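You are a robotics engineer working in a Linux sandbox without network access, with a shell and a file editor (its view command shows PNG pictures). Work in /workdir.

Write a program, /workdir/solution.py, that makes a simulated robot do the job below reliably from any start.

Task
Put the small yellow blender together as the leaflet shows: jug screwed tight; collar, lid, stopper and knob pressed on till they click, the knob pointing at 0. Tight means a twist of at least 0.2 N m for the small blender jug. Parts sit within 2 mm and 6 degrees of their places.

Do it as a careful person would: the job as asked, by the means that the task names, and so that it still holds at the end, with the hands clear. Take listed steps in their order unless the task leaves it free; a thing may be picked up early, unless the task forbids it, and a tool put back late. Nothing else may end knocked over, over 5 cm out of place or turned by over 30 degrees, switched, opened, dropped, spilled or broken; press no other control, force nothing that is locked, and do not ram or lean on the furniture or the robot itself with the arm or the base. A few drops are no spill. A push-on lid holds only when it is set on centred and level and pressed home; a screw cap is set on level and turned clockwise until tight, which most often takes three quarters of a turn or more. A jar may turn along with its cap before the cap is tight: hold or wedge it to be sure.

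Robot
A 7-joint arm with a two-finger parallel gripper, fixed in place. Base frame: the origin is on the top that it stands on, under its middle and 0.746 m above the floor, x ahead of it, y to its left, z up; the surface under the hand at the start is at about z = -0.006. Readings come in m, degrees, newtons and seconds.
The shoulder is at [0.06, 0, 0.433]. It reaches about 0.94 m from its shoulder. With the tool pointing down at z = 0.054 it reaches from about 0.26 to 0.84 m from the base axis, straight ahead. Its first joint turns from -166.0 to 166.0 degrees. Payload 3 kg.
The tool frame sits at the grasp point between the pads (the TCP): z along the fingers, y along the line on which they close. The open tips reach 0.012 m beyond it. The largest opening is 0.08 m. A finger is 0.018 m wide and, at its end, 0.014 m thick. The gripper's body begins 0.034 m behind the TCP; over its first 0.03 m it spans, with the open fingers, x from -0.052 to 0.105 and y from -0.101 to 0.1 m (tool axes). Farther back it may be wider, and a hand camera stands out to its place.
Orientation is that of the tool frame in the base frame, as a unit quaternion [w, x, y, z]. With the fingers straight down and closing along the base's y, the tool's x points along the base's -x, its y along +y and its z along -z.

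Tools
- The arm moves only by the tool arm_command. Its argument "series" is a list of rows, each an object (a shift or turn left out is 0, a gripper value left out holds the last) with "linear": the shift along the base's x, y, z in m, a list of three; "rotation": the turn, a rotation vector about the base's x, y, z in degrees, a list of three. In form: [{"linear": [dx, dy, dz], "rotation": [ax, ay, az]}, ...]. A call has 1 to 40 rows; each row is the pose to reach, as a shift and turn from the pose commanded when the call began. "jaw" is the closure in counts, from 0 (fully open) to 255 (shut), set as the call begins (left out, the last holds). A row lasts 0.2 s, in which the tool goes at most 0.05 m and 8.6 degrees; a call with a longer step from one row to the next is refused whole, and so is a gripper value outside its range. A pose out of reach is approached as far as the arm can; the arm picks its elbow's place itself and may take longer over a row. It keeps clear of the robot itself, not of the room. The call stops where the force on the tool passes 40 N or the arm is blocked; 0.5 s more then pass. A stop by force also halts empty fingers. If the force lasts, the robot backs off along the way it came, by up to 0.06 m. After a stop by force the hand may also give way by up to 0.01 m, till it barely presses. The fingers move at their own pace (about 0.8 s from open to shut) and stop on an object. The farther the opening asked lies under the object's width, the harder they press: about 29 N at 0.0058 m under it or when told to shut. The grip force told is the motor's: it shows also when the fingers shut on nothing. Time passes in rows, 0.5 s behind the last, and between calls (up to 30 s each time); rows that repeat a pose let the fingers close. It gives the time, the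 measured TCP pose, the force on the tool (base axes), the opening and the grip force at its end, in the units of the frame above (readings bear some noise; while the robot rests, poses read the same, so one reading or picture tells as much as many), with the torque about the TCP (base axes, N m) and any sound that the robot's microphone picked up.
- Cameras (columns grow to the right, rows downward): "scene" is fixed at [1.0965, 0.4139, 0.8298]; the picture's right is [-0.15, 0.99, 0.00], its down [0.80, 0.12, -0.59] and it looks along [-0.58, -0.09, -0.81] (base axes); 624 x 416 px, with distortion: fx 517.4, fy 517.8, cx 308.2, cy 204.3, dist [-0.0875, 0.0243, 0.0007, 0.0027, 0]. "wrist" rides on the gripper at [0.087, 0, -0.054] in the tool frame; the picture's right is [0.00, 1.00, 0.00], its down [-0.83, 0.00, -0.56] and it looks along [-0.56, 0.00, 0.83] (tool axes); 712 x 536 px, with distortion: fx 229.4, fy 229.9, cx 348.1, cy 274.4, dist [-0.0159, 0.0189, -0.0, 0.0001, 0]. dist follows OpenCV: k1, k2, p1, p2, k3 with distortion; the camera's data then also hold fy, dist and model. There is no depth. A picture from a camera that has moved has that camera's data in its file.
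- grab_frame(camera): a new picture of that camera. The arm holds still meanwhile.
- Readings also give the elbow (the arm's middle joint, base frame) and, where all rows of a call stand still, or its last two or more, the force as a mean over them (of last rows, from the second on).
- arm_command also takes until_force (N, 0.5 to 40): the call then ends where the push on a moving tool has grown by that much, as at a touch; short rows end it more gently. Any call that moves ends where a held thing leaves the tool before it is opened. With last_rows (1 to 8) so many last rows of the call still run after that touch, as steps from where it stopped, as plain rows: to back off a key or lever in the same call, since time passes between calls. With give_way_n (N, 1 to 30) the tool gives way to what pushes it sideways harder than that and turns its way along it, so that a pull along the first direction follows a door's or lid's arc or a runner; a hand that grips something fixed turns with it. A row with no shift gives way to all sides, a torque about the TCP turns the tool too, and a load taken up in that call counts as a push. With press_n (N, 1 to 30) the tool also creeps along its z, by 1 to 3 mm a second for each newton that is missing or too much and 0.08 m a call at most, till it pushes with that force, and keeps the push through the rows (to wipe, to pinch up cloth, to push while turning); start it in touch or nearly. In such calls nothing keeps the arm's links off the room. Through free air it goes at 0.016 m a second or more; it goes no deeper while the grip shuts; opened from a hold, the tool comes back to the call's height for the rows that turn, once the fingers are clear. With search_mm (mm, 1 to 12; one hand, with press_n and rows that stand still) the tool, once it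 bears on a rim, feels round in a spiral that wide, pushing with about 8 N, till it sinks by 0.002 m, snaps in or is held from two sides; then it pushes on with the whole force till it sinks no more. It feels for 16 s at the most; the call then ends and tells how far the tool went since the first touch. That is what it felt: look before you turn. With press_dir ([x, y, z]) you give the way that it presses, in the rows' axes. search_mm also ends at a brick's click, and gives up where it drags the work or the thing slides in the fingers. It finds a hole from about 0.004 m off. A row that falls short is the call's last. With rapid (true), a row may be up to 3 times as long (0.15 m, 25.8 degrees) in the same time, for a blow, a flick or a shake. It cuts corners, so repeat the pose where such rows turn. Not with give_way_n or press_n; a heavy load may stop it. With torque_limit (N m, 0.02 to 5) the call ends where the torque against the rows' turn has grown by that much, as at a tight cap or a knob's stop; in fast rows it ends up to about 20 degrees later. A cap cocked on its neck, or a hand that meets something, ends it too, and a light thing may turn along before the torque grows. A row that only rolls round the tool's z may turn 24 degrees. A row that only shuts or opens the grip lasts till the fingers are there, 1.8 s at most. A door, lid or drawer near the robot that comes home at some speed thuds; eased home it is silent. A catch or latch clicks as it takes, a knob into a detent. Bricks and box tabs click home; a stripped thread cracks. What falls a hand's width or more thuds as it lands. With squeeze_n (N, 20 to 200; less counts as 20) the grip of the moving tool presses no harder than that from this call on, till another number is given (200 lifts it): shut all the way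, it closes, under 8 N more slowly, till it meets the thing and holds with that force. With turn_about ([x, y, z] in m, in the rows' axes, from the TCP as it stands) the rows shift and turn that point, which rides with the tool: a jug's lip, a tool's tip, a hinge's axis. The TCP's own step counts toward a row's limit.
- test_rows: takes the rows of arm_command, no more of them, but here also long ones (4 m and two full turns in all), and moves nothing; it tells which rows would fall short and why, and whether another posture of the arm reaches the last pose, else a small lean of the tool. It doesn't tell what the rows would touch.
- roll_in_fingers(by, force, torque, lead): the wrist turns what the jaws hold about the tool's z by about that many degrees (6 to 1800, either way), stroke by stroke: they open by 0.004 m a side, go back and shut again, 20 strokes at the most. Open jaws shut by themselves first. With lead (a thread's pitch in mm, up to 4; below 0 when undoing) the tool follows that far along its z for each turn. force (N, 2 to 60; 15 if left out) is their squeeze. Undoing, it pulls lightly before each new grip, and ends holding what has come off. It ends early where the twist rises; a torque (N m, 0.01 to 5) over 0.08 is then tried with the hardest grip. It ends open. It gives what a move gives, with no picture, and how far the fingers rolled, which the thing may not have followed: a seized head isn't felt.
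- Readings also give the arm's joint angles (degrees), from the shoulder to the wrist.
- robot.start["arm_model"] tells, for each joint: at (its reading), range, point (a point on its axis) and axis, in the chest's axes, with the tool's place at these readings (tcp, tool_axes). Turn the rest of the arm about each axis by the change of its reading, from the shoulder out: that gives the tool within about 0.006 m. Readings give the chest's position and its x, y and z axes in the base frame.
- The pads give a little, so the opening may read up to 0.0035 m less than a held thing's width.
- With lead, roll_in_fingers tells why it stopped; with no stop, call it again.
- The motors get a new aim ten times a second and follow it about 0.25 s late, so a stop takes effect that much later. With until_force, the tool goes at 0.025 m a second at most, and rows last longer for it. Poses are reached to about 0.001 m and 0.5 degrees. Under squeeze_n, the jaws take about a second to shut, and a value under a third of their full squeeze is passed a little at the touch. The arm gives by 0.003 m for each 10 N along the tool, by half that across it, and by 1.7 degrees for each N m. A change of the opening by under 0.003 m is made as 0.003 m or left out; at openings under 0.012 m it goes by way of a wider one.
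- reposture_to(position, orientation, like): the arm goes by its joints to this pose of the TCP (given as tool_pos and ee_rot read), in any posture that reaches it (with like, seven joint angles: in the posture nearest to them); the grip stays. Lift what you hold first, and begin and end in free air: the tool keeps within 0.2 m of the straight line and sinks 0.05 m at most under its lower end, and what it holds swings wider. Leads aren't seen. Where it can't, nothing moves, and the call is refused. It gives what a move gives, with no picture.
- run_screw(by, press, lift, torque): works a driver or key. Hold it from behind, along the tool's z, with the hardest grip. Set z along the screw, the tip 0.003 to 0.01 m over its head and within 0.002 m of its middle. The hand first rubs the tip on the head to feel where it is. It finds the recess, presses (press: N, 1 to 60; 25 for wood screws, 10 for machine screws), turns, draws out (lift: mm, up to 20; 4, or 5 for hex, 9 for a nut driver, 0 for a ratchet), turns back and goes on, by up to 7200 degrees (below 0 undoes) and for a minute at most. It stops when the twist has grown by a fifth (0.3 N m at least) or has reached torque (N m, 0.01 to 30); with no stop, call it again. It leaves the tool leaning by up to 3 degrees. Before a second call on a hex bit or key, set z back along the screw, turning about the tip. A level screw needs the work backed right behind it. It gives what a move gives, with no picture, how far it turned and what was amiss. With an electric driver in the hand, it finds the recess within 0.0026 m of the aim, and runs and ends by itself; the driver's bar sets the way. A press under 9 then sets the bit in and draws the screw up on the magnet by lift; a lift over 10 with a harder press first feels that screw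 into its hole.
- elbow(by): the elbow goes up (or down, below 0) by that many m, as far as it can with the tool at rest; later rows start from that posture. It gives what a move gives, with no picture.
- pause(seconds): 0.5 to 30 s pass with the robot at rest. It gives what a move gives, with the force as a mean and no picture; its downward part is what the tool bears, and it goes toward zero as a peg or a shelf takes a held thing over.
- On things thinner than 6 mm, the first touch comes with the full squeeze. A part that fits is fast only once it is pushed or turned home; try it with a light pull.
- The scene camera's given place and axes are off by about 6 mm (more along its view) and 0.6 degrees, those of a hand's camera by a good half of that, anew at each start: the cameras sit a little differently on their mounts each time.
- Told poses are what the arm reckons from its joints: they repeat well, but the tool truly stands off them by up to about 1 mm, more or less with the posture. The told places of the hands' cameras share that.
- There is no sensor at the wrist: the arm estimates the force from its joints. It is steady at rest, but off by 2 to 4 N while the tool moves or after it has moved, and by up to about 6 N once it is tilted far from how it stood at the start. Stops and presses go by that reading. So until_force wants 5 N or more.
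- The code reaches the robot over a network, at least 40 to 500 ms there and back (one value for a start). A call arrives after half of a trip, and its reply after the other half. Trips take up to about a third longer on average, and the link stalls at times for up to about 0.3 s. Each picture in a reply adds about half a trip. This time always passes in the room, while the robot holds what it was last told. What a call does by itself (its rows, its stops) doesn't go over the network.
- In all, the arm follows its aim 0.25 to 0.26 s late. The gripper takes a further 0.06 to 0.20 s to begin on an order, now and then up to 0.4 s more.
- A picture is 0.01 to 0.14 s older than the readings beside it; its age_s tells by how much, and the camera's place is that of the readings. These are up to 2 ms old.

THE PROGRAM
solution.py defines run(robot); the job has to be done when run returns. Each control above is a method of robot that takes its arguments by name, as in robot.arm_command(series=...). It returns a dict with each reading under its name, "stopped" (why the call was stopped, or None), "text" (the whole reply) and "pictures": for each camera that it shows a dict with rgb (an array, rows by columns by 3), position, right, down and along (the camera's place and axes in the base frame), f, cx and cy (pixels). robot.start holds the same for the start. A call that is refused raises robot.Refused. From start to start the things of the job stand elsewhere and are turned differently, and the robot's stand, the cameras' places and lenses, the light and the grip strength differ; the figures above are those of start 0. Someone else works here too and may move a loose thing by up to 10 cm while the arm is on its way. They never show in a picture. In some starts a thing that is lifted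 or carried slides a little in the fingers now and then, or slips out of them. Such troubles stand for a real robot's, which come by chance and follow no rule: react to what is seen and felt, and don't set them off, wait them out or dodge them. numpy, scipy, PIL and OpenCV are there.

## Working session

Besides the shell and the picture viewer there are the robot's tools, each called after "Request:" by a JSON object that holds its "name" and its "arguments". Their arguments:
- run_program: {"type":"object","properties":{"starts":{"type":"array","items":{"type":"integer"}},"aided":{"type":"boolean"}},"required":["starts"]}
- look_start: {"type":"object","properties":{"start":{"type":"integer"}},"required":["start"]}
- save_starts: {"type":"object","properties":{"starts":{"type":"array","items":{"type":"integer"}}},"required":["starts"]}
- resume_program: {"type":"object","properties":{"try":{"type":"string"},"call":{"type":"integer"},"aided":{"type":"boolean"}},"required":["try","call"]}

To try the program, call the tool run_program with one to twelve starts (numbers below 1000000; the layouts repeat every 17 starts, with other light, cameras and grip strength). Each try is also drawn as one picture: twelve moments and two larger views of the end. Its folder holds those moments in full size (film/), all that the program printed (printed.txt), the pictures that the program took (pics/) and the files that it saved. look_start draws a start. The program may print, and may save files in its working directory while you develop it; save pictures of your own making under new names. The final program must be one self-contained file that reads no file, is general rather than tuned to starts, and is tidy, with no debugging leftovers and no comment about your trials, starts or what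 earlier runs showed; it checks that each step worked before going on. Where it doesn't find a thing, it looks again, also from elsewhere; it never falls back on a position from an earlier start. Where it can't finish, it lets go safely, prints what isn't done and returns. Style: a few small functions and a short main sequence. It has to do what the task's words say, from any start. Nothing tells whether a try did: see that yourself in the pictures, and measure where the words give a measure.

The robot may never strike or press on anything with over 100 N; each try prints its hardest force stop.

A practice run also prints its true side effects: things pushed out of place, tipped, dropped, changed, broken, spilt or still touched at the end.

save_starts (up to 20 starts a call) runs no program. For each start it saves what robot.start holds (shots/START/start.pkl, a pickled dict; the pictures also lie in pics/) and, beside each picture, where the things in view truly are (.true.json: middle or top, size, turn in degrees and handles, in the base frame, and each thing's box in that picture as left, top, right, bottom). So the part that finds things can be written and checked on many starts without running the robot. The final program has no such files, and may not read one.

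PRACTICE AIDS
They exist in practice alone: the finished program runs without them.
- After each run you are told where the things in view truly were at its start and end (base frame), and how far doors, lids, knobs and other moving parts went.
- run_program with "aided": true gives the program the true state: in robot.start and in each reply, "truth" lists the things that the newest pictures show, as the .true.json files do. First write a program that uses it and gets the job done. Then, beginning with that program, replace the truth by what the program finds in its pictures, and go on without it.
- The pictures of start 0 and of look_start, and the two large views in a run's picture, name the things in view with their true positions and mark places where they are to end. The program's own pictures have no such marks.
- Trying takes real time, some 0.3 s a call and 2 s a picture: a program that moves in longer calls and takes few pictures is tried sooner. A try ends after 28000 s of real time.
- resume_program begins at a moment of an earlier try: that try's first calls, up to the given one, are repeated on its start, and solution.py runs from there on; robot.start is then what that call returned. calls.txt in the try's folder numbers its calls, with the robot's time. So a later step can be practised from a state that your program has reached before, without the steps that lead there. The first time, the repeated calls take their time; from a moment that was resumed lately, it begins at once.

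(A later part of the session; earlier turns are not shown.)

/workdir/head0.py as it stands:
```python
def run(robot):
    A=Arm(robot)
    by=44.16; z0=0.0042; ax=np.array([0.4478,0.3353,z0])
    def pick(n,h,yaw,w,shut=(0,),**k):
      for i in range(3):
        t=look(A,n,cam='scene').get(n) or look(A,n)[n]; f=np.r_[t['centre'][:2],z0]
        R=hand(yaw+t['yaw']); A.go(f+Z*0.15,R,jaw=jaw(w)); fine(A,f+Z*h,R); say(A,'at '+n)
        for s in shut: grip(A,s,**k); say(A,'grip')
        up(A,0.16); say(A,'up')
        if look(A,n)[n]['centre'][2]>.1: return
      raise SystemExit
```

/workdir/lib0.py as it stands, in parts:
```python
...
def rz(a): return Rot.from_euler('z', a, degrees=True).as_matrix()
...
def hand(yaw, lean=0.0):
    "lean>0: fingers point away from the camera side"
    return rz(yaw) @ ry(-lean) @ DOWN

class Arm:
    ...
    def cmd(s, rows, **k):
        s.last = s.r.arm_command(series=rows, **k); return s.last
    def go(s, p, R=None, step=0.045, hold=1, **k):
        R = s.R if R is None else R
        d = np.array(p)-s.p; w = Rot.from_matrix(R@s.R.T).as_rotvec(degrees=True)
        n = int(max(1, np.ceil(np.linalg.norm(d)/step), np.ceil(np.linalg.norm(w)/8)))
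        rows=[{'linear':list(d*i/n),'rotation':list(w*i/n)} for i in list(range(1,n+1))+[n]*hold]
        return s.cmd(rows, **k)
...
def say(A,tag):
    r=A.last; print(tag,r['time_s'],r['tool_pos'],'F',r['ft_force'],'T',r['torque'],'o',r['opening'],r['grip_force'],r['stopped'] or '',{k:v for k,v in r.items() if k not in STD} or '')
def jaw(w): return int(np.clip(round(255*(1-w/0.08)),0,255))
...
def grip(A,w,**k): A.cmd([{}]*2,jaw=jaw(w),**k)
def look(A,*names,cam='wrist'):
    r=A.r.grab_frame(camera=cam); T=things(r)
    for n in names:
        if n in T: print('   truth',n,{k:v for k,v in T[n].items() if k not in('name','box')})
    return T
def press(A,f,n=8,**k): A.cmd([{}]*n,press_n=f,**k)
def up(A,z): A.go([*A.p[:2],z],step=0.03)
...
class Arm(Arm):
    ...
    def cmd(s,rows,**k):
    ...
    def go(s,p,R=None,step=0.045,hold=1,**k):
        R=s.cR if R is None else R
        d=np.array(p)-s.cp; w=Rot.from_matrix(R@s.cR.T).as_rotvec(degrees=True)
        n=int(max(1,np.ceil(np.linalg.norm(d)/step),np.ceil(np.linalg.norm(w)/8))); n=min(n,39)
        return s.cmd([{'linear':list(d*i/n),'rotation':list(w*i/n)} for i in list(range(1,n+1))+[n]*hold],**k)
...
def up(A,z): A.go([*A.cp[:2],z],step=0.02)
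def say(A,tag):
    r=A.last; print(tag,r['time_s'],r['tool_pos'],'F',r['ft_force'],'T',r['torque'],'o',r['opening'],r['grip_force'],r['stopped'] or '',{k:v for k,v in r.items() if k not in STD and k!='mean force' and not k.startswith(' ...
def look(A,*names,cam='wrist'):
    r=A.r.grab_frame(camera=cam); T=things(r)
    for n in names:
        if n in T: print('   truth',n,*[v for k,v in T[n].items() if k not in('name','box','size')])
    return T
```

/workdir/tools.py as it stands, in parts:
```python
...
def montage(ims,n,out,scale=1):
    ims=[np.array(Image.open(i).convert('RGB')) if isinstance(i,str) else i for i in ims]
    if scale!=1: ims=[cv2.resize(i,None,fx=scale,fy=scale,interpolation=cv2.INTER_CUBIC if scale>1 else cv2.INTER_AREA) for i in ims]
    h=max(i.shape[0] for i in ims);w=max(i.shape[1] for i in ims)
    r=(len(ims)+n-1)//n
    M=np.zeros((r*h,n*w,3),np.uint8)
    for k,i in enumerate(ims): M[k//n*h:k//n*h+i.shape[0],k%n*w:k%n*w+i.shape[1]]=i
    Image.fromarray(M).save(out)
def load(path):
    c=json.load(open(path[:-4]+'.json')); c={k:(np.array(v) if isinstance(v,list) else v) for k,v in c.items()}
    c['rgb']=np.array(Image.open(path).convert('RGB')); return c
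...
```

Request:
{"name": "run_program", "arguments": {"starts": [0], "aided": true}}

```text
start 0: the program ran to its end; ended at 84 s after 50 calls; force stops 0; side effects: none; picture: runs/007_start0/film.png
truly, at the start (base frame, m): yellow motor base middle [0.469, 0.314, 0.046], turned 44.0 degrees; steel rotor middle [0.346, 0.082, 0.023], turned 44.0 degrees; rubber gasket middle [0.298, 0.202, 0.013], turned 44.0 degrees; screw collar middle [0.418, 0.151, 0.019], turned 56.0 degrees; small blender jug middle [0.572, 0.452, 0.062], turned 64.0 degrees; small jug lid middle [0.691, 0.544, 0.017], turned 44.0 degrees; white stopper middle [0.715, 0.42, 0.016], turned 44.0 degrees; speed knob middle [0.643, 0.35, 0.013], turned 94.0 degrees; blue drying board middle [0.483, 0.299, 0.004], turned 44.0 degrees; small blender leaflet middle [0.351, 0.554, 0.127], turned 47.0 degrees
truly, at the end (base frame, m): yellow motor base middle [0.469, 0.314, 0.046], turned 44.0 degrees; steel rotor middle [0.448, 0.335, 0.096], turned 47.0 degrees; rubber gasket middle [0.302, 0.2, 0.013], turned 48.0 degrees; screw collar middle [0.448, 0.335, 0.091], turned 44.0 degrees; small blender jug middle [0.572, 0.452, 0.062], turned 64.0 degrees; small jug lid middle [0.692, 0.544, 0.017], turned 44.0 degrees; white stopper middle [0.715, 0.42, 0.016], turned 44.0 degrees; speed knob middle [0.643, 0.35, 0.013], turned 94.0 degrees; blue drying board middle [0.483, 0.299, 0.004], turned 44.0 degrees; small blender leaflet middle [0.351, 0.554, 0.127], turned 47.0 degrees
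pen 28.7 [0.4479, 0.3351, 0.1005] F [0.5, 0.7, -1.3] T [-0.03, 0.07, 0.11] o 0.0796 0.1  
   truth collar [0.448, 0.335, 0.091] 44.0 0 [0.076, 0.106]
   truth base [0.469, 0.314, 0.046] 44.0 0 [0.004, 0.087]
   truth rotor [0.346, 0.082, 0.023] 44.0 0 [0.005, 0.041]
   err [-0.2  0.5 -0.7]
at rotor 36.5 [0.3458, 0.0825, 0.0385] F [0.8, 0.3, 0.0] T [0.16, 0.28, 0.05] o 0.0396 0.1  
grip 38.1 [0.3458, 0.0825, 0.0385] F [0.8, 0.5, 0.0] T [0.17, 0.29, 0.05] o 0.0112 29.2  
up 40.6 [0.3459, 0.0824, 0.1597] F [1.6, -0.2, -2.8] T [-0.01, 0.19, -0.11] o 0.0112 29.3  
   truth rotor [0.346, 0.082, 0.144] 47.0 0 [0.126, 0.162]
   err [ 0.1  0.1 -0.2]
over 44.9 [0.4479, 0.3354, 0.144] F [0.8, 0.3, -1.9] T [-0.02, 0.17, 0.11] o 0.0112 29.2  
   truth rotor [0.448, 0.335, 0.128] 47.0 0 [0.11, 0.146]
touch 49.9 [0.4481, 0.3354, 0.1123] F [1.7, -0.1, 0.1] T [0.08, 0.1, 0.07] o 0.0112 29.2 stopped in row 19: the force on the tool changed by as much as was asked; the commanded pose now lies on the row's line, as far along as the tool got 
   truth rotor [0.448, 0.335, 0.096] 47.0 0 [0.078, 0.114]
open 52.0 [0.4481, 0.3353, 0.1122] F [1.2, -0.1, 0.1] T [0.02, 0.04, 0.11] o 0.0163 0.1  
   truth rotor [0.448, 0.335, 0.096] 47.0 0 [0.078, 0.114]
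   truth gasket [0.298, 0.202, 0.013] 44.0 0 [0.011, 0.015]
   err [ 0.2  0.2 -0.3]
at gasket 59.6 [0.2982, 0.2022, 0.0184] F [-0.5, 1.1, -1.2] T [-0.12, 0.05, 0.17] o 0.0596 0.0  
grip 61.0 [0.2982, 0.2021, 0.0187] F [-0.5, 1.4, -0.9] T [-0.13, 0.11, 0.14] o 0.0394 1.8  
up 63.7 [0.2979, 0.2019, 0.1601] F [0.6, -0.9, -2.4] T [0.15, 0.14, 0.1] o 0.0422 0.0  
   truth gasket [0.299, 0.202, 0.013] 44.0 0 [0.011, 0.015]
   truth gasket [0.299, 0.202, 0.013] 44.0 0 [0.011, 0.015]
   err [ 0.2  0.  -0.4]
at gasket 68.9 [0.2992, 0.202, 0.0183] F [0.4, 0.0, -0.5] T [0.08, 0.12, -0.09] o 0.0603 0.2  
grip 71.0 [0.2992, 0.2021, 0.0185] F [0.4, 0.0, -0.6] T [0.08, 0.11, -0.09] o 0.0319 1.2  
up 73.6 [0.299, 0.2017, 0.1599] F [0.0, 0.6, -1.7] T [0.0, 0.08, -0.16] o 0.0407 0.0  
   truth gasket [0.299, 0.202, 0.013] 45.0 0 [0.011, 0.015]
   truth gasket [0.299, 0.202, 0.013] 45.0 0 [0.011, 0.015]
   err [0.4 0.3 0.1]
at gasket 79.0 [0.2994, 0.2023, 0.0188] F [-1.1, 0.0, -1.4] T [0.03, 0.02, 0.01] o 0.0596 0.0  
grip 80.5 [0.2993, 0.2023, 0.0187] F [-1.3, -0.1, -1.5] T [0.08, -0.02, 0.04] o 0.0414 2.0  
up 83.1 [0.2993, 0.2014, 0.1602] F [1.5, 0.0, -2.9] T [0.05, 0.16, -0.2] o 0.0407 0.0  
   truth gasket [0.302, 0.2, 0.013] 48.0 0 [0.011, 0.015]
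```

```bash
cd /workdir; head -23 runs/007_start0/printed.txt | cut -c1-260; tail -22 runs/007_start0/calls.txt | tr '\n' ';'
```

```text
   truth collar [0.418, 0.151, 0.019] 56.0 0 [0.004, 0.034]
   err [-0.1  0.4  0. ]
at collar 6.8 [0.4179, 0.1514, 0.0302] F [0.8, 1.1, -1.0] T [-0.08, 0.25, 0.16] o 0.0801 0.0  
grip 8.4 [0.418, 0.1515, 0.0303] F [1.0, 1.1, -1.0] T [-0.08, 0.23, 0.16] o 0.0583 28.6  
up 10.9 [0.4179, 0.1507, 0.1603] F [0.7, -0.4, -1.4] T [0.01, 0.27, -0.21] o 0.0583 29.0  
   truth collar [0.418, 0.151, 0.149] 56.0 0 [0.134, 0.164]
   err [ 0.3 -0.3  0. ]
over 15.2 [0.4481, 0.335, 0.1162] F [-0.1, 0.3, -0.3] T [0.0, 0.06, 0.08] o 0.0583 28.9  
   truth collar [0.448, 0.335, 0.105] 44.0 0 [0.09, 0.121]
touch 18.5 [0.4483, 0.3351, 0.1034] F [0.7, -0.1, -0.8] T [-0.11, 0.2, 0.06] o 0.0583 28.6 stopped in row 10: the force on the tool changed by as much as was asked; the commanded pose now lies on the row's line, as far along as the tool got 
   truth collar [0.448, 0.335, 0.092] 44.0 0 [0.077, 0.108]
press 21.4 [0.4485, 0.3352, 0.1031] F [-0.2, -2.1, 7.9] T [-0.07, 0.29, 0.0] o 0.0583 29.0  
press 23.8 [0.4481, 0.3346, 0.1022] F [-6.3, -7.6, 19.0] T [0.02, 0.4, 0.09] o 0.0583 28.7  {'heard': 'snap'}
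press 26.2 [0.4482, 0.3353, 0.1004] F [-8.9, -7.5, 28.2] T [-0.07, 0.47, 0.0] o 0.0587 29.5  
   truth collar [0.448, 0.335, 0.091] 44.0 0 [0.076, 0.106]
open 28.7 [0.4479, 0.3351, 0.1005] F [0.5, 0.7, -1.3] T [-0.03, 0.07, 0.11] o 0.0796 0.1  
   truth collar [0.448, 0.335, 0.091] 44.0 0 [0.076, 0.106]
   truth base [0.469, 0.314, 0.046] 44.0 0 [0.004, 0.087]
   truth rotor [0.346, 0.082, 0.023] 44.0 0 [0.005, 0.041]
   err [-0.2  0.5 -0.7]
at rotor 36.5 [0.3458, 0.0825, 0.0385] F [0.8, 0.3, 0.0] T [0.16, 0.28, 0.05] o 0.0396 0.1  
grip 38.1 [0.3458, 0.0825, 0.0385] F [0.8, 0.5, 0.0] T [0.17, 0.29, 0.05] o 0.0112 29.2  
up 40.6 [0.3459, 0.0824, 0.1597] F [1.6, -0.2, -2.8] T [-0.01, 0.19, -0.11] o 0.0112 29.3  
29 50.2 s grab_frame;30 52.0 s arm_command;31 53.6 s arm_command;32 54.0 s grab_frame;33 54.4 s grab_frame;34 56.6 s arm_command;35 59.6 s arm_command;36 61.0 s arm_command;37 63.7 s arm_command;38 64.0 s grab_frame;39 64.5 s grab_frame;40 65.8 s arm_command;41 68.9 s arm_command;42 71.0 s arm_command;43 73.6 s arm_command;44 74.0 s grab_frame;45 74.4 s grab_frame;46 76.0 s arm_command;47 79.0 s arm_command;48 80.5 s arm_command;49 83.1 s arm_command;50 83.4 s grab_frame;
```

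```bash
cd /workdir; cat lib0.py head0.py > solution.py; cat >> solution.py <<'E'
    n='gasket'; p=A.cp.copy()
    for w in(.047,.044):
        A.go(p); grip(A,w); say(A,'grip'); look(A,n)
        for i in range(2): A.go(A.cp+Z*.005,step=.001); say(A,'lift'); look(A,n)
        A.go(p,step=.002); grip(A,.06)
    up(A,.04); q=p+rz(by)@[0,.0217,0]; A.go(q+Z*.02,jaw=jaw(.02)); A.go(q); grip(A,0); say(A,'wall'); look(A,n); up(A,.06); say(A,'up'); look(A,n)
E
```

```text
(no output)
```

Request:
{"name": "resume_program", "arguments": {"try": "007_start0", "call": 35, "aided": true}}

```text
start 0: the program ran to its end; ended at 92 s after 25 calls; force stops 2, the hardest at 97 N; side effects: mini gasket is still touched; picture: runs/008_start0/film.png
truly, at the start (base frame, m): yellow motor base middle [0.469, 0.314, 0.046], turned 44.0 degrees; steel rotor middle [0.346, 0.082, 0.023], turned 44.0 degrees; rubber gasket middle [0.298, 0.202, 0.013], turned 44.0 degrees; screw collar middle [0.418, 0.151, 0.019], turned 56.0 degrees; small blender jug middle [0.572, 0.452, 0.062], turned 64.0 degrees; small jug lid middle [0.691, 0.544, 0.017], turned 44.0 degrees; white stopper middle [0.715, 0.42, 0.016], turned 44.0 degrees; speed knob middle [0.643, 0.35, 0.013], turned 94.0 degrees; blue drying board middle [0.483, 0.299, 0.004], turned 44.0 degrees; small blender leaflet middle [0.351, 0.554, 0.127], turned 47.0 degrees
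truly, at the end (base frame, m): yellow motor base middle [0.469, 0.314, 0.046], turned 44.0 degrees; steel rotor middle [0.448, 0.335, 0.096], turned 47.0 degrees; rubber gasket middle [0.287, 0.214, 0.048], turned 45.0 degrees; screw collar middle [0.448, 0.335, 0.091], turned 44.0 degrees; small blender jug middle [0.572, 0.452, 0.062], turned 64.0 degrees; small jug lid middle [0.692, 0.544, 0.017], turned 44.0 degrees; white stopper middle [0.715, 0.42, 0.016], turned 44.0 degrees; speed knob middle [0.643, 0.35, 0.013], turned 94.0 degrees; blue drying board middle [0.483, 0.299, 0.004], turned 44.0 degrees; small blender leaflet middle [0.351, 0.554, 0.127], turned 47.0 degrees
grip 62.3 [0.2981, 0.2019, 0.0185] F [-0.5, 1.1, -1.1] T [-0.12, 0.04, 0.16] o 0.0473 1.3  
   truth gasket [0.299, 0.202, 0.013] 44.0 0 [0.011, 0.015]
lift 65.0 [0.2983, 0.2021, 0.0236] F [0.1, -0.9, -1.2] T [0.14, 0.05, -0.21] o 0.0469 1.0  
   truth gasket [0.299, 0.202, 0.013] 44.0 0 [0.011, 0.015]
lift 67.7 [0.2984, 0.2021, 0.0284] F [0.7, 1.0, -1.7] T [-0.14, 0.11, -0.11] o 0.0466 0.0  
   truth gasket [0.298, 0.203, 0.013] 44.0 0 [0.011, 0.015]
grip 75.1 [0.2984, 0.2021, 0.0264] F [0.8, 0.9, -1.0] T [-0.15, 0.23, 0.01] o 0.0436 0.6  
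   truth gasket [0.297, 0.204, 0.013] 44.0 2 [0.011, 0.016]
lift 76.8 [0.2982, 0.2018, 0.0224] F [2.1, 1.3, -0.4] T [-0.07, 0.2, 0.03] o 0.0436 0.6 stopped in row 2: the force on the tool passed its limit at 40 N (the readings are from after the stop); the commanded pose is now the measured one {'stops so far': '1, the hardest at 40 N'}
   truth gasket [0.294, 0.207, 0.019] 44.0 32 [0.004, 0.033]
lift 79.5 [0.2983, 0.2017, 0.0276] F [0.6, -0.1, -2.2] T [-0.02, 0.14, -0.09] o 0.0436 0.0  {'stops so far': '1, the hardest at 40 N'}
   truth gasket [0.295, 0.205, 0.013] 45.0 0 [0.011, 0.015]
wall 89.5 [0.2829, 0.2178, 0.0237] F [1.3, 1.2, -0.9] T [-0.04, 0.27, 0.01] o 0.0 22.2  {'stops so far': '2, the hardest at 97 N'}
   truth gasket [0.285, 0.219, 0.026] 59.0 59 [0.0, 0.051]
up 91.4 [0.2835, 0.2178, 0.0593] F [-0.4, 0.7, -1.2] T [-0.06, 0.03, -0.1] o 0.0 23.4  {'stops so far': '2, the hardest at 97 N'}
   truth gasket [0.287, 0.214, 0.048] 45.0 90 [0.016, 0.08]
```

```bash
cd /workdir; cat > held.py <<'E'
import sys
from tools import *
d=sorted(glob.glob('runs/*'))[-1] if len(sys.argv)<2 or sys.argv[1]=='-' else glob.glob('runs/%s*'%sys.argv[1])[0]
f=sorted(glob.glob(d+'/pics/*_wrist.png')); print(d,len(f))
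if len(sys.argv)>2: f=[f[int(i)] for i in sys.argv[2:]]
g=lambda p:(255*(load(p)['rgb'][200:460,200:500]/255.)**.5).astype(np.uint8)
montage([g(p) for p in f[-8:]],4,'v/a.png',1.3)
E
python3 held.py
```

```text
runs/008_start0 8
```

View /workdir/v/a.png

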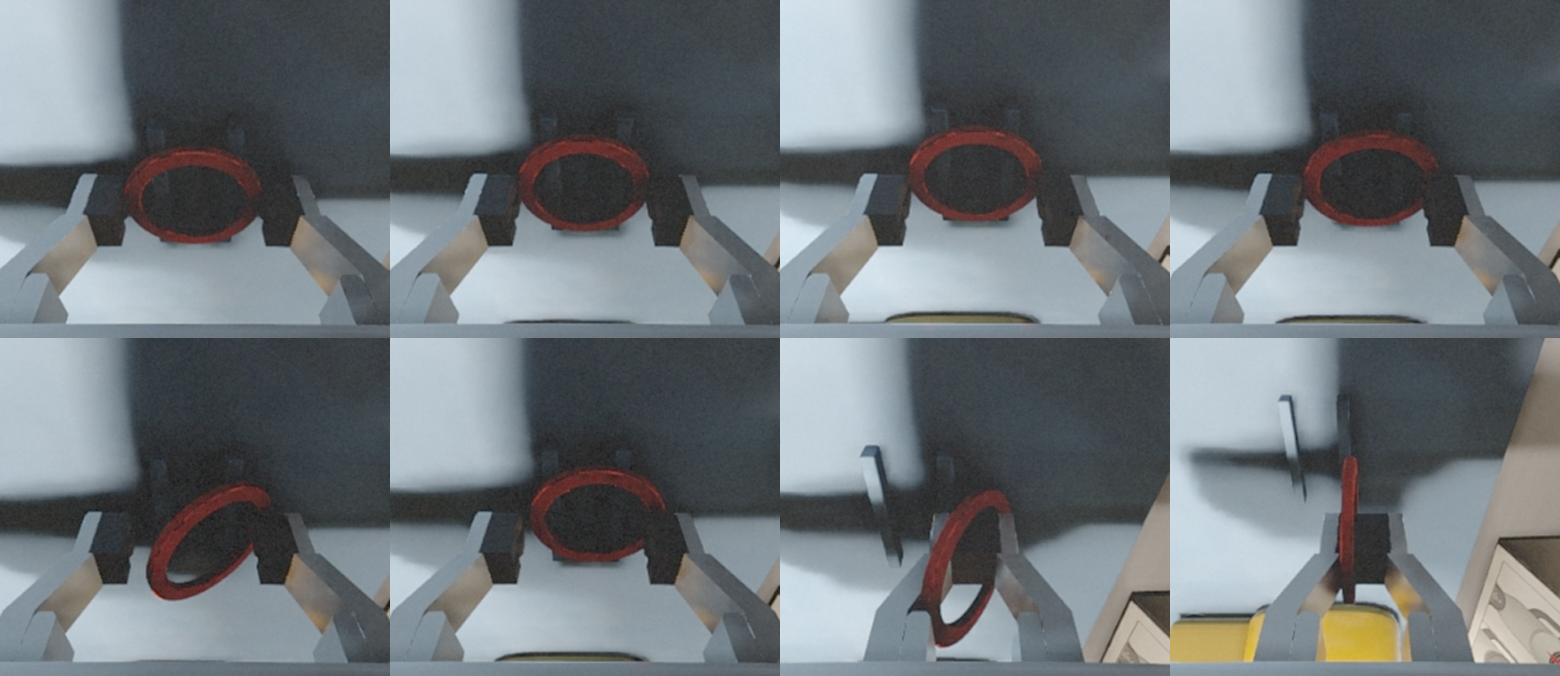

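```bash
cd /workdir; cat lib0.py head0.py > solution.py; cat >> solution.py <<'E'
    n='gasket'; p=A.cp.copy()
    up(A,.04); q=p+rz(by)@[0,.0217,0]; q[2]=z0+.012+.0075; A.go(q+Z*.012,jaw=jaw(.016)); A.go(q-Z*.002,step=.002,until_force=5); say(A,'touch'); A.go(A.cp+Z*.0008); say(A,'at');look(A,n)
    grip(A,0); say(A,'wall'); look(A,n); up(A,.06); say(A,'up'); look(A,n)
    up(A,.15); q=ax+rz(by)@[0,.0217,0]; A.go(q+Z*.15); A.go(q+Z*.127,step=.01); say(A,'over'); look(A,n)
    A.go(q+Z*.113,step=.001,until_force=5); say(A,'touch'); look(A,n,'rotor')
    grip(A,.008); say(A,'open'); look(A,n,'rotor'); up(A,.16);  look(A,n,'rotor')
    A.go(ax+Z*.15+rz(by)@[.08,0,0]); look(A,n,'rotor','collar')
E
```

```text
(no output)
```

Request:
{"name": "resume_program", "arguments": {"try": "007_start0", "call": 35, "aided": true}}

```text
start 0: the program ran to its end; ended at 86 s after 21 calls; force stops 0; side effects: none; picture: runs/009_start0/film.png
truly, at the start (base frame, m): yellow motor base middle [0.469, 0.314, 0.046], turned 44.0 degrees; steel rotor middle [0.346, 0.082, 0.023], turned 44.0 degrees; rubber gasket middle [0.298, 0.202, 0.013], turned 44.0 degrees; screw collar middle [0.418, 0.151, 0.019], turned 56.0 degrees; small blender jug middle [0.572, 0.452, 0.062], turned 64.0 degrees; small jug lid middle [0.691, 0.544, 0.017], turned 44.0 degrees; white stopper middle [0.715, 0.42, 0.016], turned 44.0 degrees; speed knob middle [0.643, 0.35, 0.013], turned 94.0 degrees; blue drying board middle [0.483, 0.299, 0.004], turned 44.0 degrees; small blender leaflet middle [0.351, 0.554, 0.127], turned 47.0 degrees
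truly, at the end (base frame, m): yellow motor base middle [0.469, 0.314, 0.046], turned 44.0 degrees; steel rotor middle [0.448, 0.336, 0.096], turned 47.0 degrees; rubber gasket middle [0.448, 0.336, 0.09], turned 45.0 degrees; screw collar middle [0.448, 0.335, 0.091], turned 44.0 degrees; small blender jug middle [0.572, 0.452, 0.062], turned 64.0 degrees; small jug lid middle [0.692, 0.544, 0.017], turned 44.0 degrees; white stopper middle [0.715, 0.42, 0.016], turned 44.0 degrees; speed knob middle [0.643, 0.35, 0.013], turned 94.0 degrees; blue drying board middle [0.483, 0.299, 0.004], turned 44.0 degrees; small blender leaflet middle [0.351, 0.554, 0.127], turned 47.0 degrees
touch 64.7 [0.2832, 0.2179, 0.0234] F [1.0, -0.6, -0.6] T [0.03, 0.26, -0.09] o 0.0156 0.0 stopped in row 8: the force on the tool changed by as much as was asked; the commanded pose now lies on the row's line, as far along as the tool got 
at 65.9 [0.2831, 0.2179, 0.0239] F [1.0, -0.5, -0.8] T [0.06, 0.23, -0.03] o 0.0156 0.0  
   truth gasket [0.298, 0.202, 0.013] 44.0 0 [0.011, 0.015]
wall 68.0 [0.2831, 0.218, 0.0238] F [0.9, -0.4, -0.8] T [0.06, 0.23, -0.03] o 0.0064 29.0  
   truth gasket [0.298, 0.203, 0.013] 45.0 1 [0.011, 0.015]
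up 69.9 [0.2833, 0.2181, 0.0597] F [-0.2, 0.0, -0.9] T [-0.02, -0.12, -0.1] o 0.0064 29.6  
   truth gasket [0.298, 0.203, 0.049] 45.0 1 [0.047, 0.051]
over 76.1 [0.4327, 0.3509, 0.1311] F [0.7, 0.3, 0.1] T [0.05, 0.19, 0.08] o 0.0064 28.8  
   truth gasket [0.448, 0.336, 0.12] 45.0 1 [0.119, 0.122]
touch 79.1 [0.4325, 0.3509, 0.1263] F [0.1, 0.5, -0.5] T [-0.05, 0.08, 0.01] o 0.0064 29.8 stopped in row 9: the force on the tool changed by as much as was asked; the commanded pose now lies on the row's line, as far along as the tool got 
   truth gasket [0.447, 0.335, 0.115] 45.0 1 [0.113, 0.117]
   truth rotor [0.448, 0.335, 0.096] 47.0 0 [0.078, 0.114]
open 81.3 [0.4324, 0.3509, 0.1263] F [0.3, 0.8, -1.2] T [-0.09, 0.11, 0.17] o 0.0086 0.0  
   truth gasket [0.448, 0.336, 0.09] 45.0 0 [0.088, 0.092]
   truth rotor [0.448, 0.336, 0.096] 47.0 0 [0.078, 0.114]
   truth gasket [0.448, 0.336, 0.09] 45.0 0 [0.088, 0.092]
   truth rotor [0.448, 0.336, 0.096] 47.0 0 [0.078, 0.114]
   truth gasket [0.448, 0.336, 0.09] 45.0 0 [0.088, 0.092]
   truth rotor [0.448, 0.336, 0.096] 47.0 0 [0.078, 0.114]
   truth collar [0.448, 0.335, 0.091] 44.0 0 [0.076, 0.106]
```

```bash
cd /workdir; python3 held.py
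```

```text
runs/009_start0 8
```

View /workdir/v/a.png

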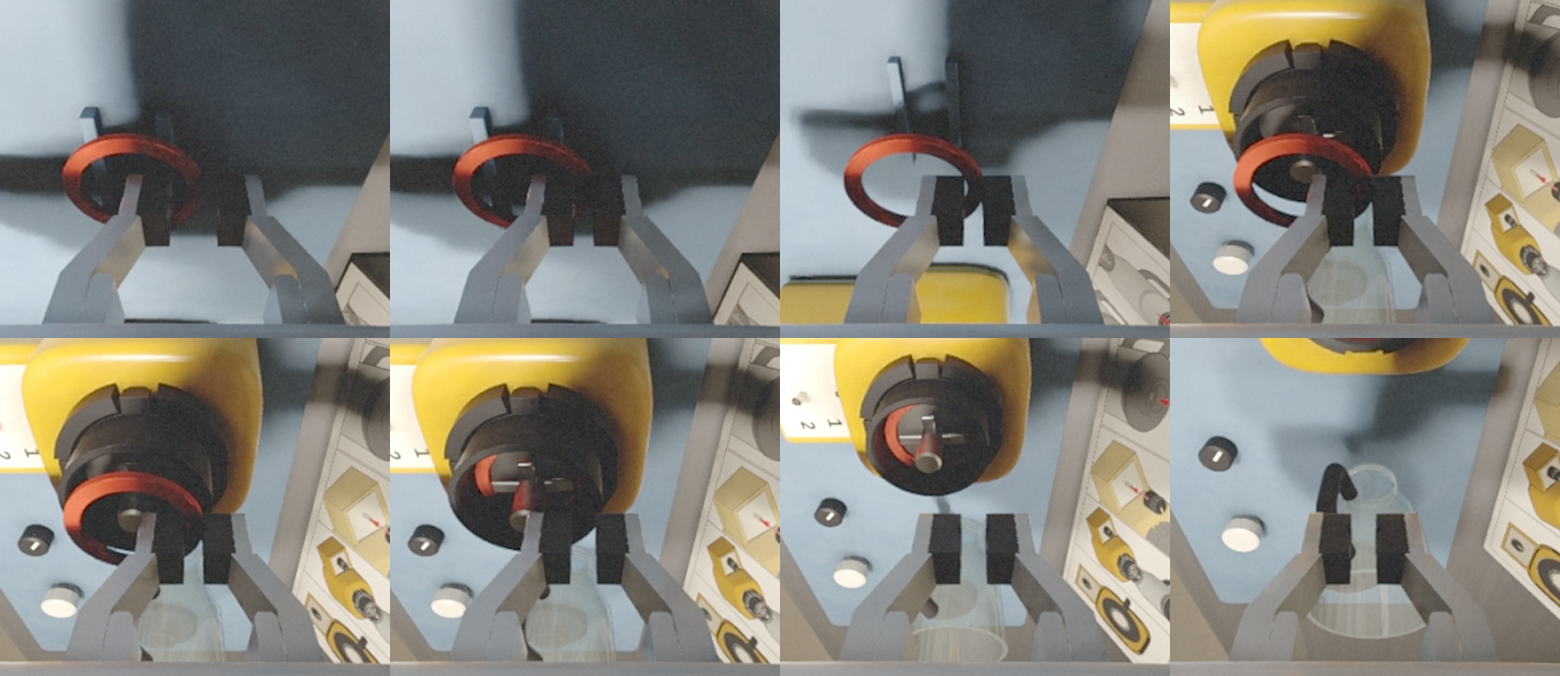

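```bash
cd /workdir; cat >> head0.py <<'E'
    def rim(psi,c,h):
        R=hand(psi)@Rot.from_euler('x',-2.7,degrees=True).as_matrix()
        return c-rz(psi)@[0,.0415,0]+Z*(h+.103),R
E
cat lib0.py head0.py > solution.py; cat >> solution.py <<'E'
    n='jug'; t=look(A,n)[n]; c=np.r_[t['centre'][:2],z0]+rz(t['yaw'])@[.0195,0,0]
    p,R=rim(by+110,c,0); print(R[:,2]@rz(by+110))
    up(A,.17); A.go(p+Z*.06,R,jaw=jaw(.03)); A.go(p,step=.005,until_force=6); say(A,'at'); look(A,n)
    grip(A,0); say(A,'grip'); look(A,n); A.go(p+Z*.125,step=.015); say(A,'up'); look(A,n)
    p,R=rim(by+195,ax,.125); A.go(p,R,step=.02); say(A,'over'); t=look(A,n)[n]; print(np.r_[t['centre'][:2],z0]+rz(t['yaw'])@[.0195,0,0]-ax)
    A.go(p-Z*.045,step=.002,until_force=6); say(A,'touch'); look(A,n)
    press(A,6,4); say(A,'press'); look(A,n)
    for i in range(10):
        pv=-rz(by+195-30*i)@[0,-.0415,0]
        A.cmd([{'rotation':[0,0,-5*k]} for k in range(1,7)],turn_about=list(pv),press_n=6,torque_limit=.45); say(A,'turn%d'%(30*i+30)); look(A,n)
        if A.last['stopped']: break
    look(A,n,'base','collar',cam='scene')
E
```

```text
(no output)
```

Request:
{"name": "resume_program", "arguments": {"try": "009_start0", "call": 56, "aided": true}}

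```text
start 0: the program ran to its end; ended at 138 s after 36 calls; force stops 0; side effects: mini base is still touched; mini collar is still touched; picture: runs/010_start0/film.png
truly, at the start (base frame, m): yellow motor base middle [0.469, 0.314, 0.046], turned 44.0 degrees; steel rotor middle [0.346, 0.082, 0.023], turned 44.0 degrees; rubber gasket middle [0.298, 0.202, 0.013], turned 44.0 degrees; screw collar middle [0.418, 0.151, 0.019], turned 56.0 degrees; small blender jug middle [0.572, 0.452, 0.062], turned 64.0 degrees; small jug lid middle [0.691, 0.544, 0.017], turned 44.0 degrees; white stopper middle [0.715, 0.42, 0.016], turned 44.0 degrees; speed knob middle [0.643, 0.35, 0.013], turned 94.0 degrees; blue drying board middle [0.483, 0.299, 0.004], turned 44.0 degrees; small blender leaflet middle [0.351, 0.554, 0.127], turned 47.0 degrees
truly, at the end (base frame, m): yellow motor base middle [0.468, 0.314, 0.046], turned 44.0 degrees; steel rotor middle [0.448, 0.336, 0.096], turned 44.0 degrees; rubber gasket middle [0.448, 0.336, 0.09], turned 43.0 degrees; screw collar middle [0.448, 0.335, 0.091], turned 42.0 degrees; small blender jug middle [0.572, 0.452, 0.062], turned 64.0 degrees; small jug lid middle [0.692, 0.544, 0.017], turned 44.0 degrees; white stopper middle [0.715, 0.42, 0.016], turned 44.0 degrees; speed knob middle [0.643, 0.35, 0.013], turned 94.0 degrees; blue drying board middle [0.483, 0.299, 0.004], turned 44.0 degrees; small blender leaflet middle [0.351, 0.554, 0.127], turned 47.0 degrees
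7, 0.5073, 0.1064] F [0.2, 0.4, -1.1] T [-0.05, -0.01, -0.04] o 0.0035 29.3  
   truth jug [0.572, 0.452, 0.062] 64.0 0 [0.004, 0.119]
up 99.1 [0.599, 0.5077, 0.1642] F [0.3, 0.1, -0.6] T [0.01, 0.08, -0.02] o 0.0 22.4 stopped in row 5: the held thing left the tool; the commanded pose is now the measured one 
   truth jug [0.572, 0.452, 0.062] 64.0 0 [0.004, 0.119]
over 103.2 [0.4119, 0.3565, 0.2321] F [1.5, 0.9, -2.6] T [0.01, 0.09, 0.19] o 0.0 22.8  
   truth jug [0.572, 0.452, 0.062] 64.0 0 [0.004, 0.119]
[0.1327 0.1342 0.    ]
touch 109.3 [0.4125, 0.3567, 0.1877] F [-0.3, 1.3, 0.2] T [-0.17, -0.01, 0.05] o 0.0 22.8  
   truth jug [0.572, 0.452, 0.062] 64.0 0 [0.004, 0.119]
press 111.4 [0.4127, 0.3563, 0.1793] F [-0.5, 1.7, -0.3] T [-0.22, 0.09, 0.1] o 0.0 22.6  
   truth jug [0.572, 0.452, 0.062] 64.0 0 [0.004, 0.119]
turn30 113.9 [0.4283, 0.3712, 0.1643] F [0.9, 0.3, 0.1] T [0.0, 0.09, 0.18] o 0.0 22.8  
   truth jug [0.572, 0.452, 0.062] 64.0 0 [0.004, 0.119]
turn60 116.4 [0.4495, 0.3757, 0.1506] F [-0.5, 0.5, 0.2] T [-0.05, 0.03, 0.02] o 0.0 22.7  
   truth jug [0.572, 0.452, 0.062] 64.0 0 [0.004, 0.119]
turn90 118.9 [0.4702, 0.3689, 0.1341] F [0.2, 0.4, -0.7] T [0.02, 0.11, 0.01] o 0.0 22.9  
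   truth jug [0.572, 0.452, 0.062] 64.0 0 [0.004, 0.119]
turn120 121.4 [0.4839, 0.3533, 0.1178] F [-1.3, 1.0, 1.1] T [-0.16, 0.14, 0.08] o 0.0 23.0  
   truth jug [0.572, 0.452, 0.062] 64.0 0 [0.004, 0.119]
turn150 123.8 [0.4902, 0.3346, 0.1178] F [-0.8, 6.5, 4.1] T [-0.04, 0.15, -0.02] o 0.0 22.9  
   truth jug [0.572, 0.452, 0.062] 64.0 0 [0.004, 0.119]
turn180 126.4 [0.4837, 0.3108, 0.1101] F [3.7, 0.4, -1.1] T [0.07, 0.11, 0.12] o 0.0 22.8  
   truth jug [0.572, 0.452, 0.062] 64.0 0 [0.004, 0.119]
turn210 128.9 [0.4678, 0.2966, 0.0991] F [1.9, -0.2, 2.8] T [0.13, 0.26, -0.1] o 0.0 22.6  
   truth jug [0.572, 0.452, 0.062] 64.0 0 [0.004, 0.119]
turn240 131.7 [0.4494, 0.2913, 0.0988] F [5.7, -1.7, 5.1] T [0.17, 0.26, 0.02] o 0.0 22.5  
   truth jug [0.572, 0.452, 0.062] 64.0 0 [0.004, 0.119]
turn270 134.2 [0.4287, 0.2953, 0.0987] F [6.1, -6.1, 8.6] T [0.13, 0.11, -0.08] o 0.0 22.3  
   truth jug [0.572, 0.452, 0.062] 64.0 0 [0.004, 0.119]
turn300 136.7 [0.4118, 0.3104, 0.0987] F [1.5, -7.4, 5.2] T [-0.02, 0.18, 0.13] o 0.0 23.0  
   truth jug [0.572, 0.452, 0.062] 64.0 0 [0.004, 0.119]
   truth jug [0.572, 0.452, 0.062] 64.0 0 [0.004, 0.119]
   truth base [0.468, 0.314, 0.046] 44.0 0 [0.004, 0.087]
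   truth collar [0.448, 0.335, 0.091] 42.0 0 [0.076, 0.106]
```

```bash
cd /workdir; head -14 runs/010*/printed.txt | cut -c1-200; python3 held.py - 0 1 2 3 4 5 -2 -1
```

```text
   truth jug [0.572, 0.452, 0.062] 64.0 0 [0.004, 0.119]
[-0.      0.0471 -0.9989]
at 94.7 [0.5988, 0.5075, 0.1074] F [-0.7, 0.0, -1.2] T [0.09, 0.03, -0.05] o 0.0306 0.0  
   truth jug [0.572, 0.452, 0.062] 64.0 0 [0.004, 0.119]
grip 96.8 [0.5987, 0.5073, 0.1064] F [0.2, 0.4, -1.1] T [-0.05, -0.01, -0.04] o 0.0035 29.3  
   truth jug [0.572, 0.452, 0.062] 64.0 0 [0.004, 0.119]
up 99.1 [0.599, 0.5077, 0.1642] F [0.3, 0.1, -0.6] T [0.01, 0.08, -0.02] o 0.0 22.4 stopped in row 5: the held thing left the tool; the commanded pose is now the measured one 
   truth jug [0.572, 0.452, 0.062] 64.0 0 [0.004, 0.119]
over 103.2 [0.4119, 0.3565, 0.2321] F [1.5, 0.9, -2.6] T [0.01, 0.09, 0.19] o 0.0 22.8  
   truth jug [0.572, 0.452, 0.062] 64.0 0 [0.004, 0.119]
[0.1327 0.1342 0.    ]
touch 109.3 [0.4125, 0.3567, 0.1877] F [-0.3, 1.3, 0.2] T [-0.17, -0.01, 0.05] o 0.0 22.8  
   truth jug [0.572, 0.452, 0.062] 64.0 0 [0.004, 0.119]
press 111.4 [0.4127, 0.3563, 0.1793] F [-0.5, 1.7, -0.3] T [-0.22, 0.09, 0.1] o 0.0 22.6  
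runs/010_start0 18
```

View /workdir/v/a.png

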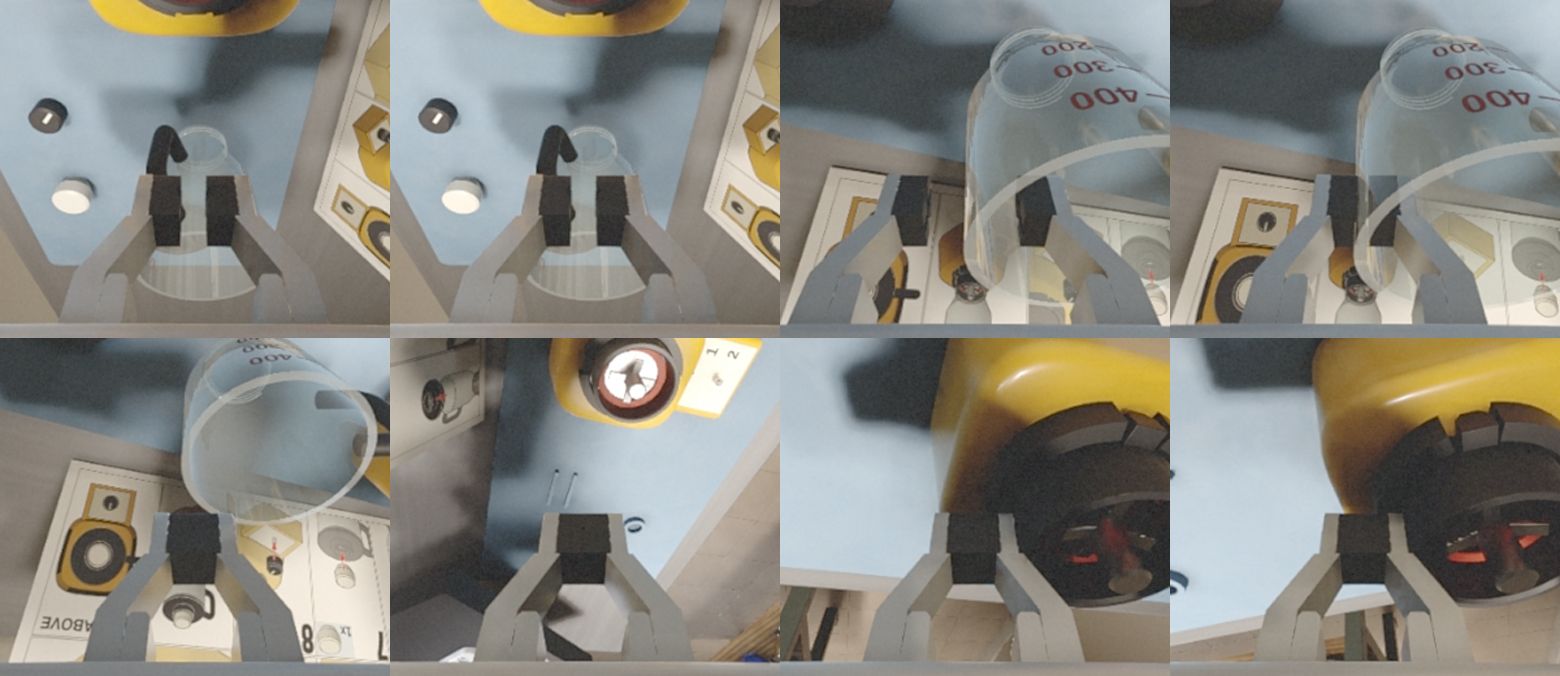

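```bash
cd /workdir; cat lib0.py head0.py > solution.py; cat >> solution.py <<'E'
    n='jug'
    for i in range(3):
        t=look(A,n)[n]; c=np.r_[t['centre'][:2],z0]+rz(t['yaw'])@[.0195,0,0]
        p,R=rim(by+110,c,0)
        up(A,.17); A.go(p+Z*.06,R,jaw=jaw(.03)); A.go(p,step=.0051,until_force=6); say(A,'at')
        grip(A,0); say(A,'grip'); A.go(p+Z*.125,step=.015); say(A,'up'); look(A,n)
        if A.last['opening']>.002: break
    else: return
    p,R=rim(by+195,ax,.125); A.go(p,R,step=.02); say(A,'over'); t=look(A,n)[n]; print(np.r_[t['centre'][:2],z0]+rz(t['yaw'])@[.0195,0,0]-ax)
    if A.last['opening']<.002: return
    A.go(p-Z*.045,step=.002,until_force=6); say(A,'touch'); look(A,n)
    press(A,6,4); say(A,'press'); look(A,n)
    for i in range(10):
        pv=-rz(by+195-30*i)@[0,-.0415,0]
        A.cmd([{'rotation':[0,0,-5*k]} for k in range(1,7)],turn_about=list(pv),press_n=6,press_dir=[0,0,-1],torque_limit=.45); say(A,'turn%d'%(30*i+30)); look(A,n)
        if A.last['stopped']: break
    look(A,n,'base','collar',cam='scene')
E
```

```text
(no output)
```

Request:
{"name": "resume_program", "arguments": {"try": "009_start0", "call": 56, "aided": true}}

```text
start 0: the program ran to its end; ended at 137 s after 34 calls; force stops 0; side effects: mini jug is still touched; picture: runs/011_start0/film.png
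truly, at the start (base frame, m): yellow motor base middle [0.469, 0.314, 0.046], turned 44.0 degrees; steel rotor middle [0.346, 0.082, 0.023], turned 44.0 degrees; rubber gasket middle [0.298, 0.202, 0.013], turned 44.0 degrees; screw collar middle [0.418, 0.151, 0.019], turned 56.0 degrees; small blender jug middle [0.572, 0.452, 0.062], turned 64.0 degrees; small jug lid middle [0.691, 0.544, 0.017], turned 44.0 degrees; white stopper middle [0.715, 0.42, 0.016], turned 44.0 degrees; speed knob middle [0.643, 0.35, 0.013], turned 94.0 degrees; blue drying board middle [0.483, 0.299, 0.004], turned 44.0 degrees; small blender leaflet middle [0.351, 0.554, 0.127], turned 47.0 degrees
truly, at the end (base frame, m): yellow motor base middle [0.468, 0.314, 0.046], turned 44.0 degrees; steel rotor middle [0.448, 0.336, 0.096], turned 45.0 degrees; rubber gasket middle [0.448, 0.336, 0.09], turned 43.0 degrees; screw collar middle [0.448, 0.335, 0.091], turned 43.0 degrees; small blender jug middle [0.466, 0.345, 0.152], turned -151.0 degrees; small jug lid middle [0.692, 0.544, 0.017], turned 44.0 degrees; white stopper middle [0.715, 0.42, 0.016], turned 44.0 degrees; speed knob middle [0.643, 0.35, 0.013], turned 94.0 degrees; blue drying board middle [0.483, 0.299, 0.004], turned 44.0 degrees; small blender leaflet middle [0.351, 0.554, 0.127], turned 47.0 degrees
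up 98.9 [0.5992, 0.5071, 0.2324] F [-1.0, -0.1, -3.7] T [0.21, -0.03, 0.04] o 0.0035 29.2  
   truth jug [0.572, 0.453, 0.186] 64.0 0 [0.128, 0.244]
over 102.8 [0.4121, 0.3566, 0.2321] F [0.8, 2.3, -3.1] T [-0.14, 0.28, 0.07] o 0.0035 28.7  
   truth jug [0.464, 0.325, 0.186] 149.0 1 [0.128, 0.244]
[-0.0005 -0.0003  0.    ]
touch 107.7 [0.4126, 0.3569, 0.201] F [0.0, 1.0, -1.4] T [-0.14, 0.04, 0.05] o 0.0035 29.2 stopped in row 18: the force on the tool changed by as much as was asked; the commanded pose now lies on the row's line, as far along as the tool got {'heard': 'pop'}
   truth jug [0.465, 0.325, 0.155] 149.0 0 [0.098, 0.213]
press 109.8 [0.4125, 0.3572, 0.2009] F [-1.5, -0.8, 4.9] T [-0.15, -0.03, -0.01] o 0.0035 29.1  
   truth jug [0.465, 0.325, 0.155] 149.0 0 [0.098, 0.213]
turn30 112.3 [0.4284, 0.3714, 0.2007] F [-1.6, -1.2, 3.0] T [-0.48, -0.08, 0.09] o 0.0035 29.8  
   truth jug [0.458, 0.318, 0.155] 119.0 0 [0.097, 0.213]
turn60 114.8 [0.449, 0.3774, 0.2003] F [-2.5, -2.3, 5.1] T [-0.26, 0.05, -0.01] o 0.0035 29.6  
   truth jug [0.448, 0.316, 0.155] 89.0 1 [0.097, 0.214]
turn90 117.2 [0.4694, 0.3708, 0.2] F [-2.2, -1.6, 5.0] T [-0.32, 0.37, -0.02] o 0.0035 29.0  
   truth jug [0.438, 0.318, 0.155] 59.0 0 [0.097, 0.213]
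turn120 119.8 [0.4838, 0.3555, 0.1997] F [-1.8, -0.3, 3.0] T [-0.2, 0.6, -0.15] o 0.0035 28.5  
   truth jug [0.431, 0.325, 0.154] 30.0 0 [0.097, 0.212]
turn150 123.0 [0.4893, 0.3349, 0.1994] F [-2.4, 0.4, 1.5] T [-0.02, 0.41, -0.05] o 0.0035 29.5  
   truth jug [0.428, 0.335, 0.154] 0.0 0 [0.096, 0.212]
turn180 125.5 [0.4839, 0.3145, 0.1989] F [-1.5, 2.0, 5.7] T [-0.01, 0.48, 0.03] o 0.0035 29.0  
   truth jug [0.431, 0.346, 0.154] -30.0 0 [0.096, 0.212]
turn210 128.0 [0.4685, 0.2996, 0.1985] F [-0.9, 2.3, 2.4] T [0.12, 0.27, 0.2] o 0.0035 28.8  
   truth jug [0.439, 0.353, 0.153] -60.0 0 [0.095, 0.211]
turn240 130.5 [0.4479, 0.2945, 0.1982] F [0.4, 0.6, 3.4] T [0.26, 0.1, 0.02] o 0.0035 29.1  
   truth jug [0.449, 0.356, 0.153] -90.0 0 [0.095, 0.21]
turn270 133.0 [0.4277, 0.3003, 0.198] F [1.8, 0.7, 2.4] T [0.09, -0.02, 0.05] o 0.0035 28.5  
   truth jug [0.459, 0.353, 0.152] -120.0 0 [0.095, 0.21]
turn300 135.6 [0.4126, 0.3155, 0.1976] F [0.5, -2.9, 5.2] T [0.0, -0.09, -0.01] o 0.0035 29.1  
   truth jug [0.466, 0.345, 0.152] -151.0 0 [0.095, 0.21]
   truth jug [0.466, 0.345, 0.152] -151.0 0 [0.095, 0.21]
   truth base [0.468, 0.314, 0.046] 44.0 0 [0.004, 0.087]
   truth collar [0.448, 0.335, 0.091] 43.0 0 [0.076, 0.106]
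```

```bash
cd /workdir; head -16 runs/011*/printed.txt | cut -c1-200
```

```text
   truth jug [0.572, 0.452, 0.062] 64.0 0 [0.004, 0.119]
at 94.5 [0.599, 0.5073, 0.1068] F [-1.1, 0.2, -1.1] T [0.0, -0.06, 0.04] o 0.0306 0.0  
grip 96.1 [0.5992, 0.5072, 0.1071] F [-0.4, 0.0, -0.4] T [-0.04, -0.06, 0.06] o 0.0035 29.0  
up 98.9 [0.5992, 0.5071, 0.2324] F [-1.0, -0.1, -3.7] T [0.21, -0.03, 0.04] o 0.0035 29.2  
   truth jug [0.572, 0.453, 0.186] 64.0 0 [0.128, 0.244]
over 102.8 [0.4121, 0.3566, 0.2321] F [0.8, 2.3, -3.1] T [-0.14, 0.28, 0.07] o 0.0035 28.7  
   truth jug [0.464, 0.325, 0.186] 149.0 1 [0.128, 0.244]
[-0.0005 -0.0003  0.    ]
touch 107.7 [0.4126, 0.3569, 0.201] F [0.0, 1.0, -1.4] T [-0.14, 0.04, 0.05] o 0.0035 29.2 stopped in row 18: the force on the tool changed by as much as was asked; the commanded pose now lies on the 
   truth jug [0.465, 0.325, 0.155] 149.0 0 [0.098, 0.213]
press 109.8 [0.4125, 0.3572, 0.2009] F [-1.5, -0.8, 4.9] T [-0.15, -0.03, -0.01] o 0.0035 29.1  
   truth jug [0.465, 0.325, 0.155] 149.0 0 [0.098, 0.213]
turn30 112.3 [0.4284, 0.3714, 0.2007] F [-1.6, -1.2, 3.0] T [-0.48, -0.08, 0.09] o 0.0035 29.8  
   truth jug [0.458, 0.318, 0.155] 119.0 0 [0.097, 0.213]
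turn60 114.8 [0.449, 0.3774, 0.2003] F [-2.5, -2.3, 5.1] T [-0.26, 0.05, -0.01] o 0.0035 29.6  
   truth jug [0.448, 0.316, 0.155] 89.0 1 [0.097, 0.214]
```

```bash
cd /workdir; cat lib0.py head0.py > solution.py; cat >> solution.py <<'E'
    n='jug'
    grip(A,.02); up(A,.235)
    for psi in(0,100,195): A.go(*rim(by+psi,ax,.125))
    p,R=rim(by+195,ax,.0905); A.go(p,R,step=.005,until_force=6); say(A,'at'); grip(A,0); say(A,'grip')
    for i in range(20):
        pv=-rz(by+195-15*i)@[0,-.0415,0]
        A.cmd([{'rotation':[0,0,-3*k]} for k in range(1,6)],turn_about=list(pv),press_n=5,press_dir=[0,0,-1],torque_limit=.45); say(A,'turn%d'%(15*i+15))
        print('   twist',(np.cross(A.p-ax,A.last['ft_force'])+A.last['torque'])[2].round(2))
        if A.last['stopped']: break
    print(A.last['text'])
    look(A,n,'base','collar',cam='scene')
E
```

```text
(no output)
```

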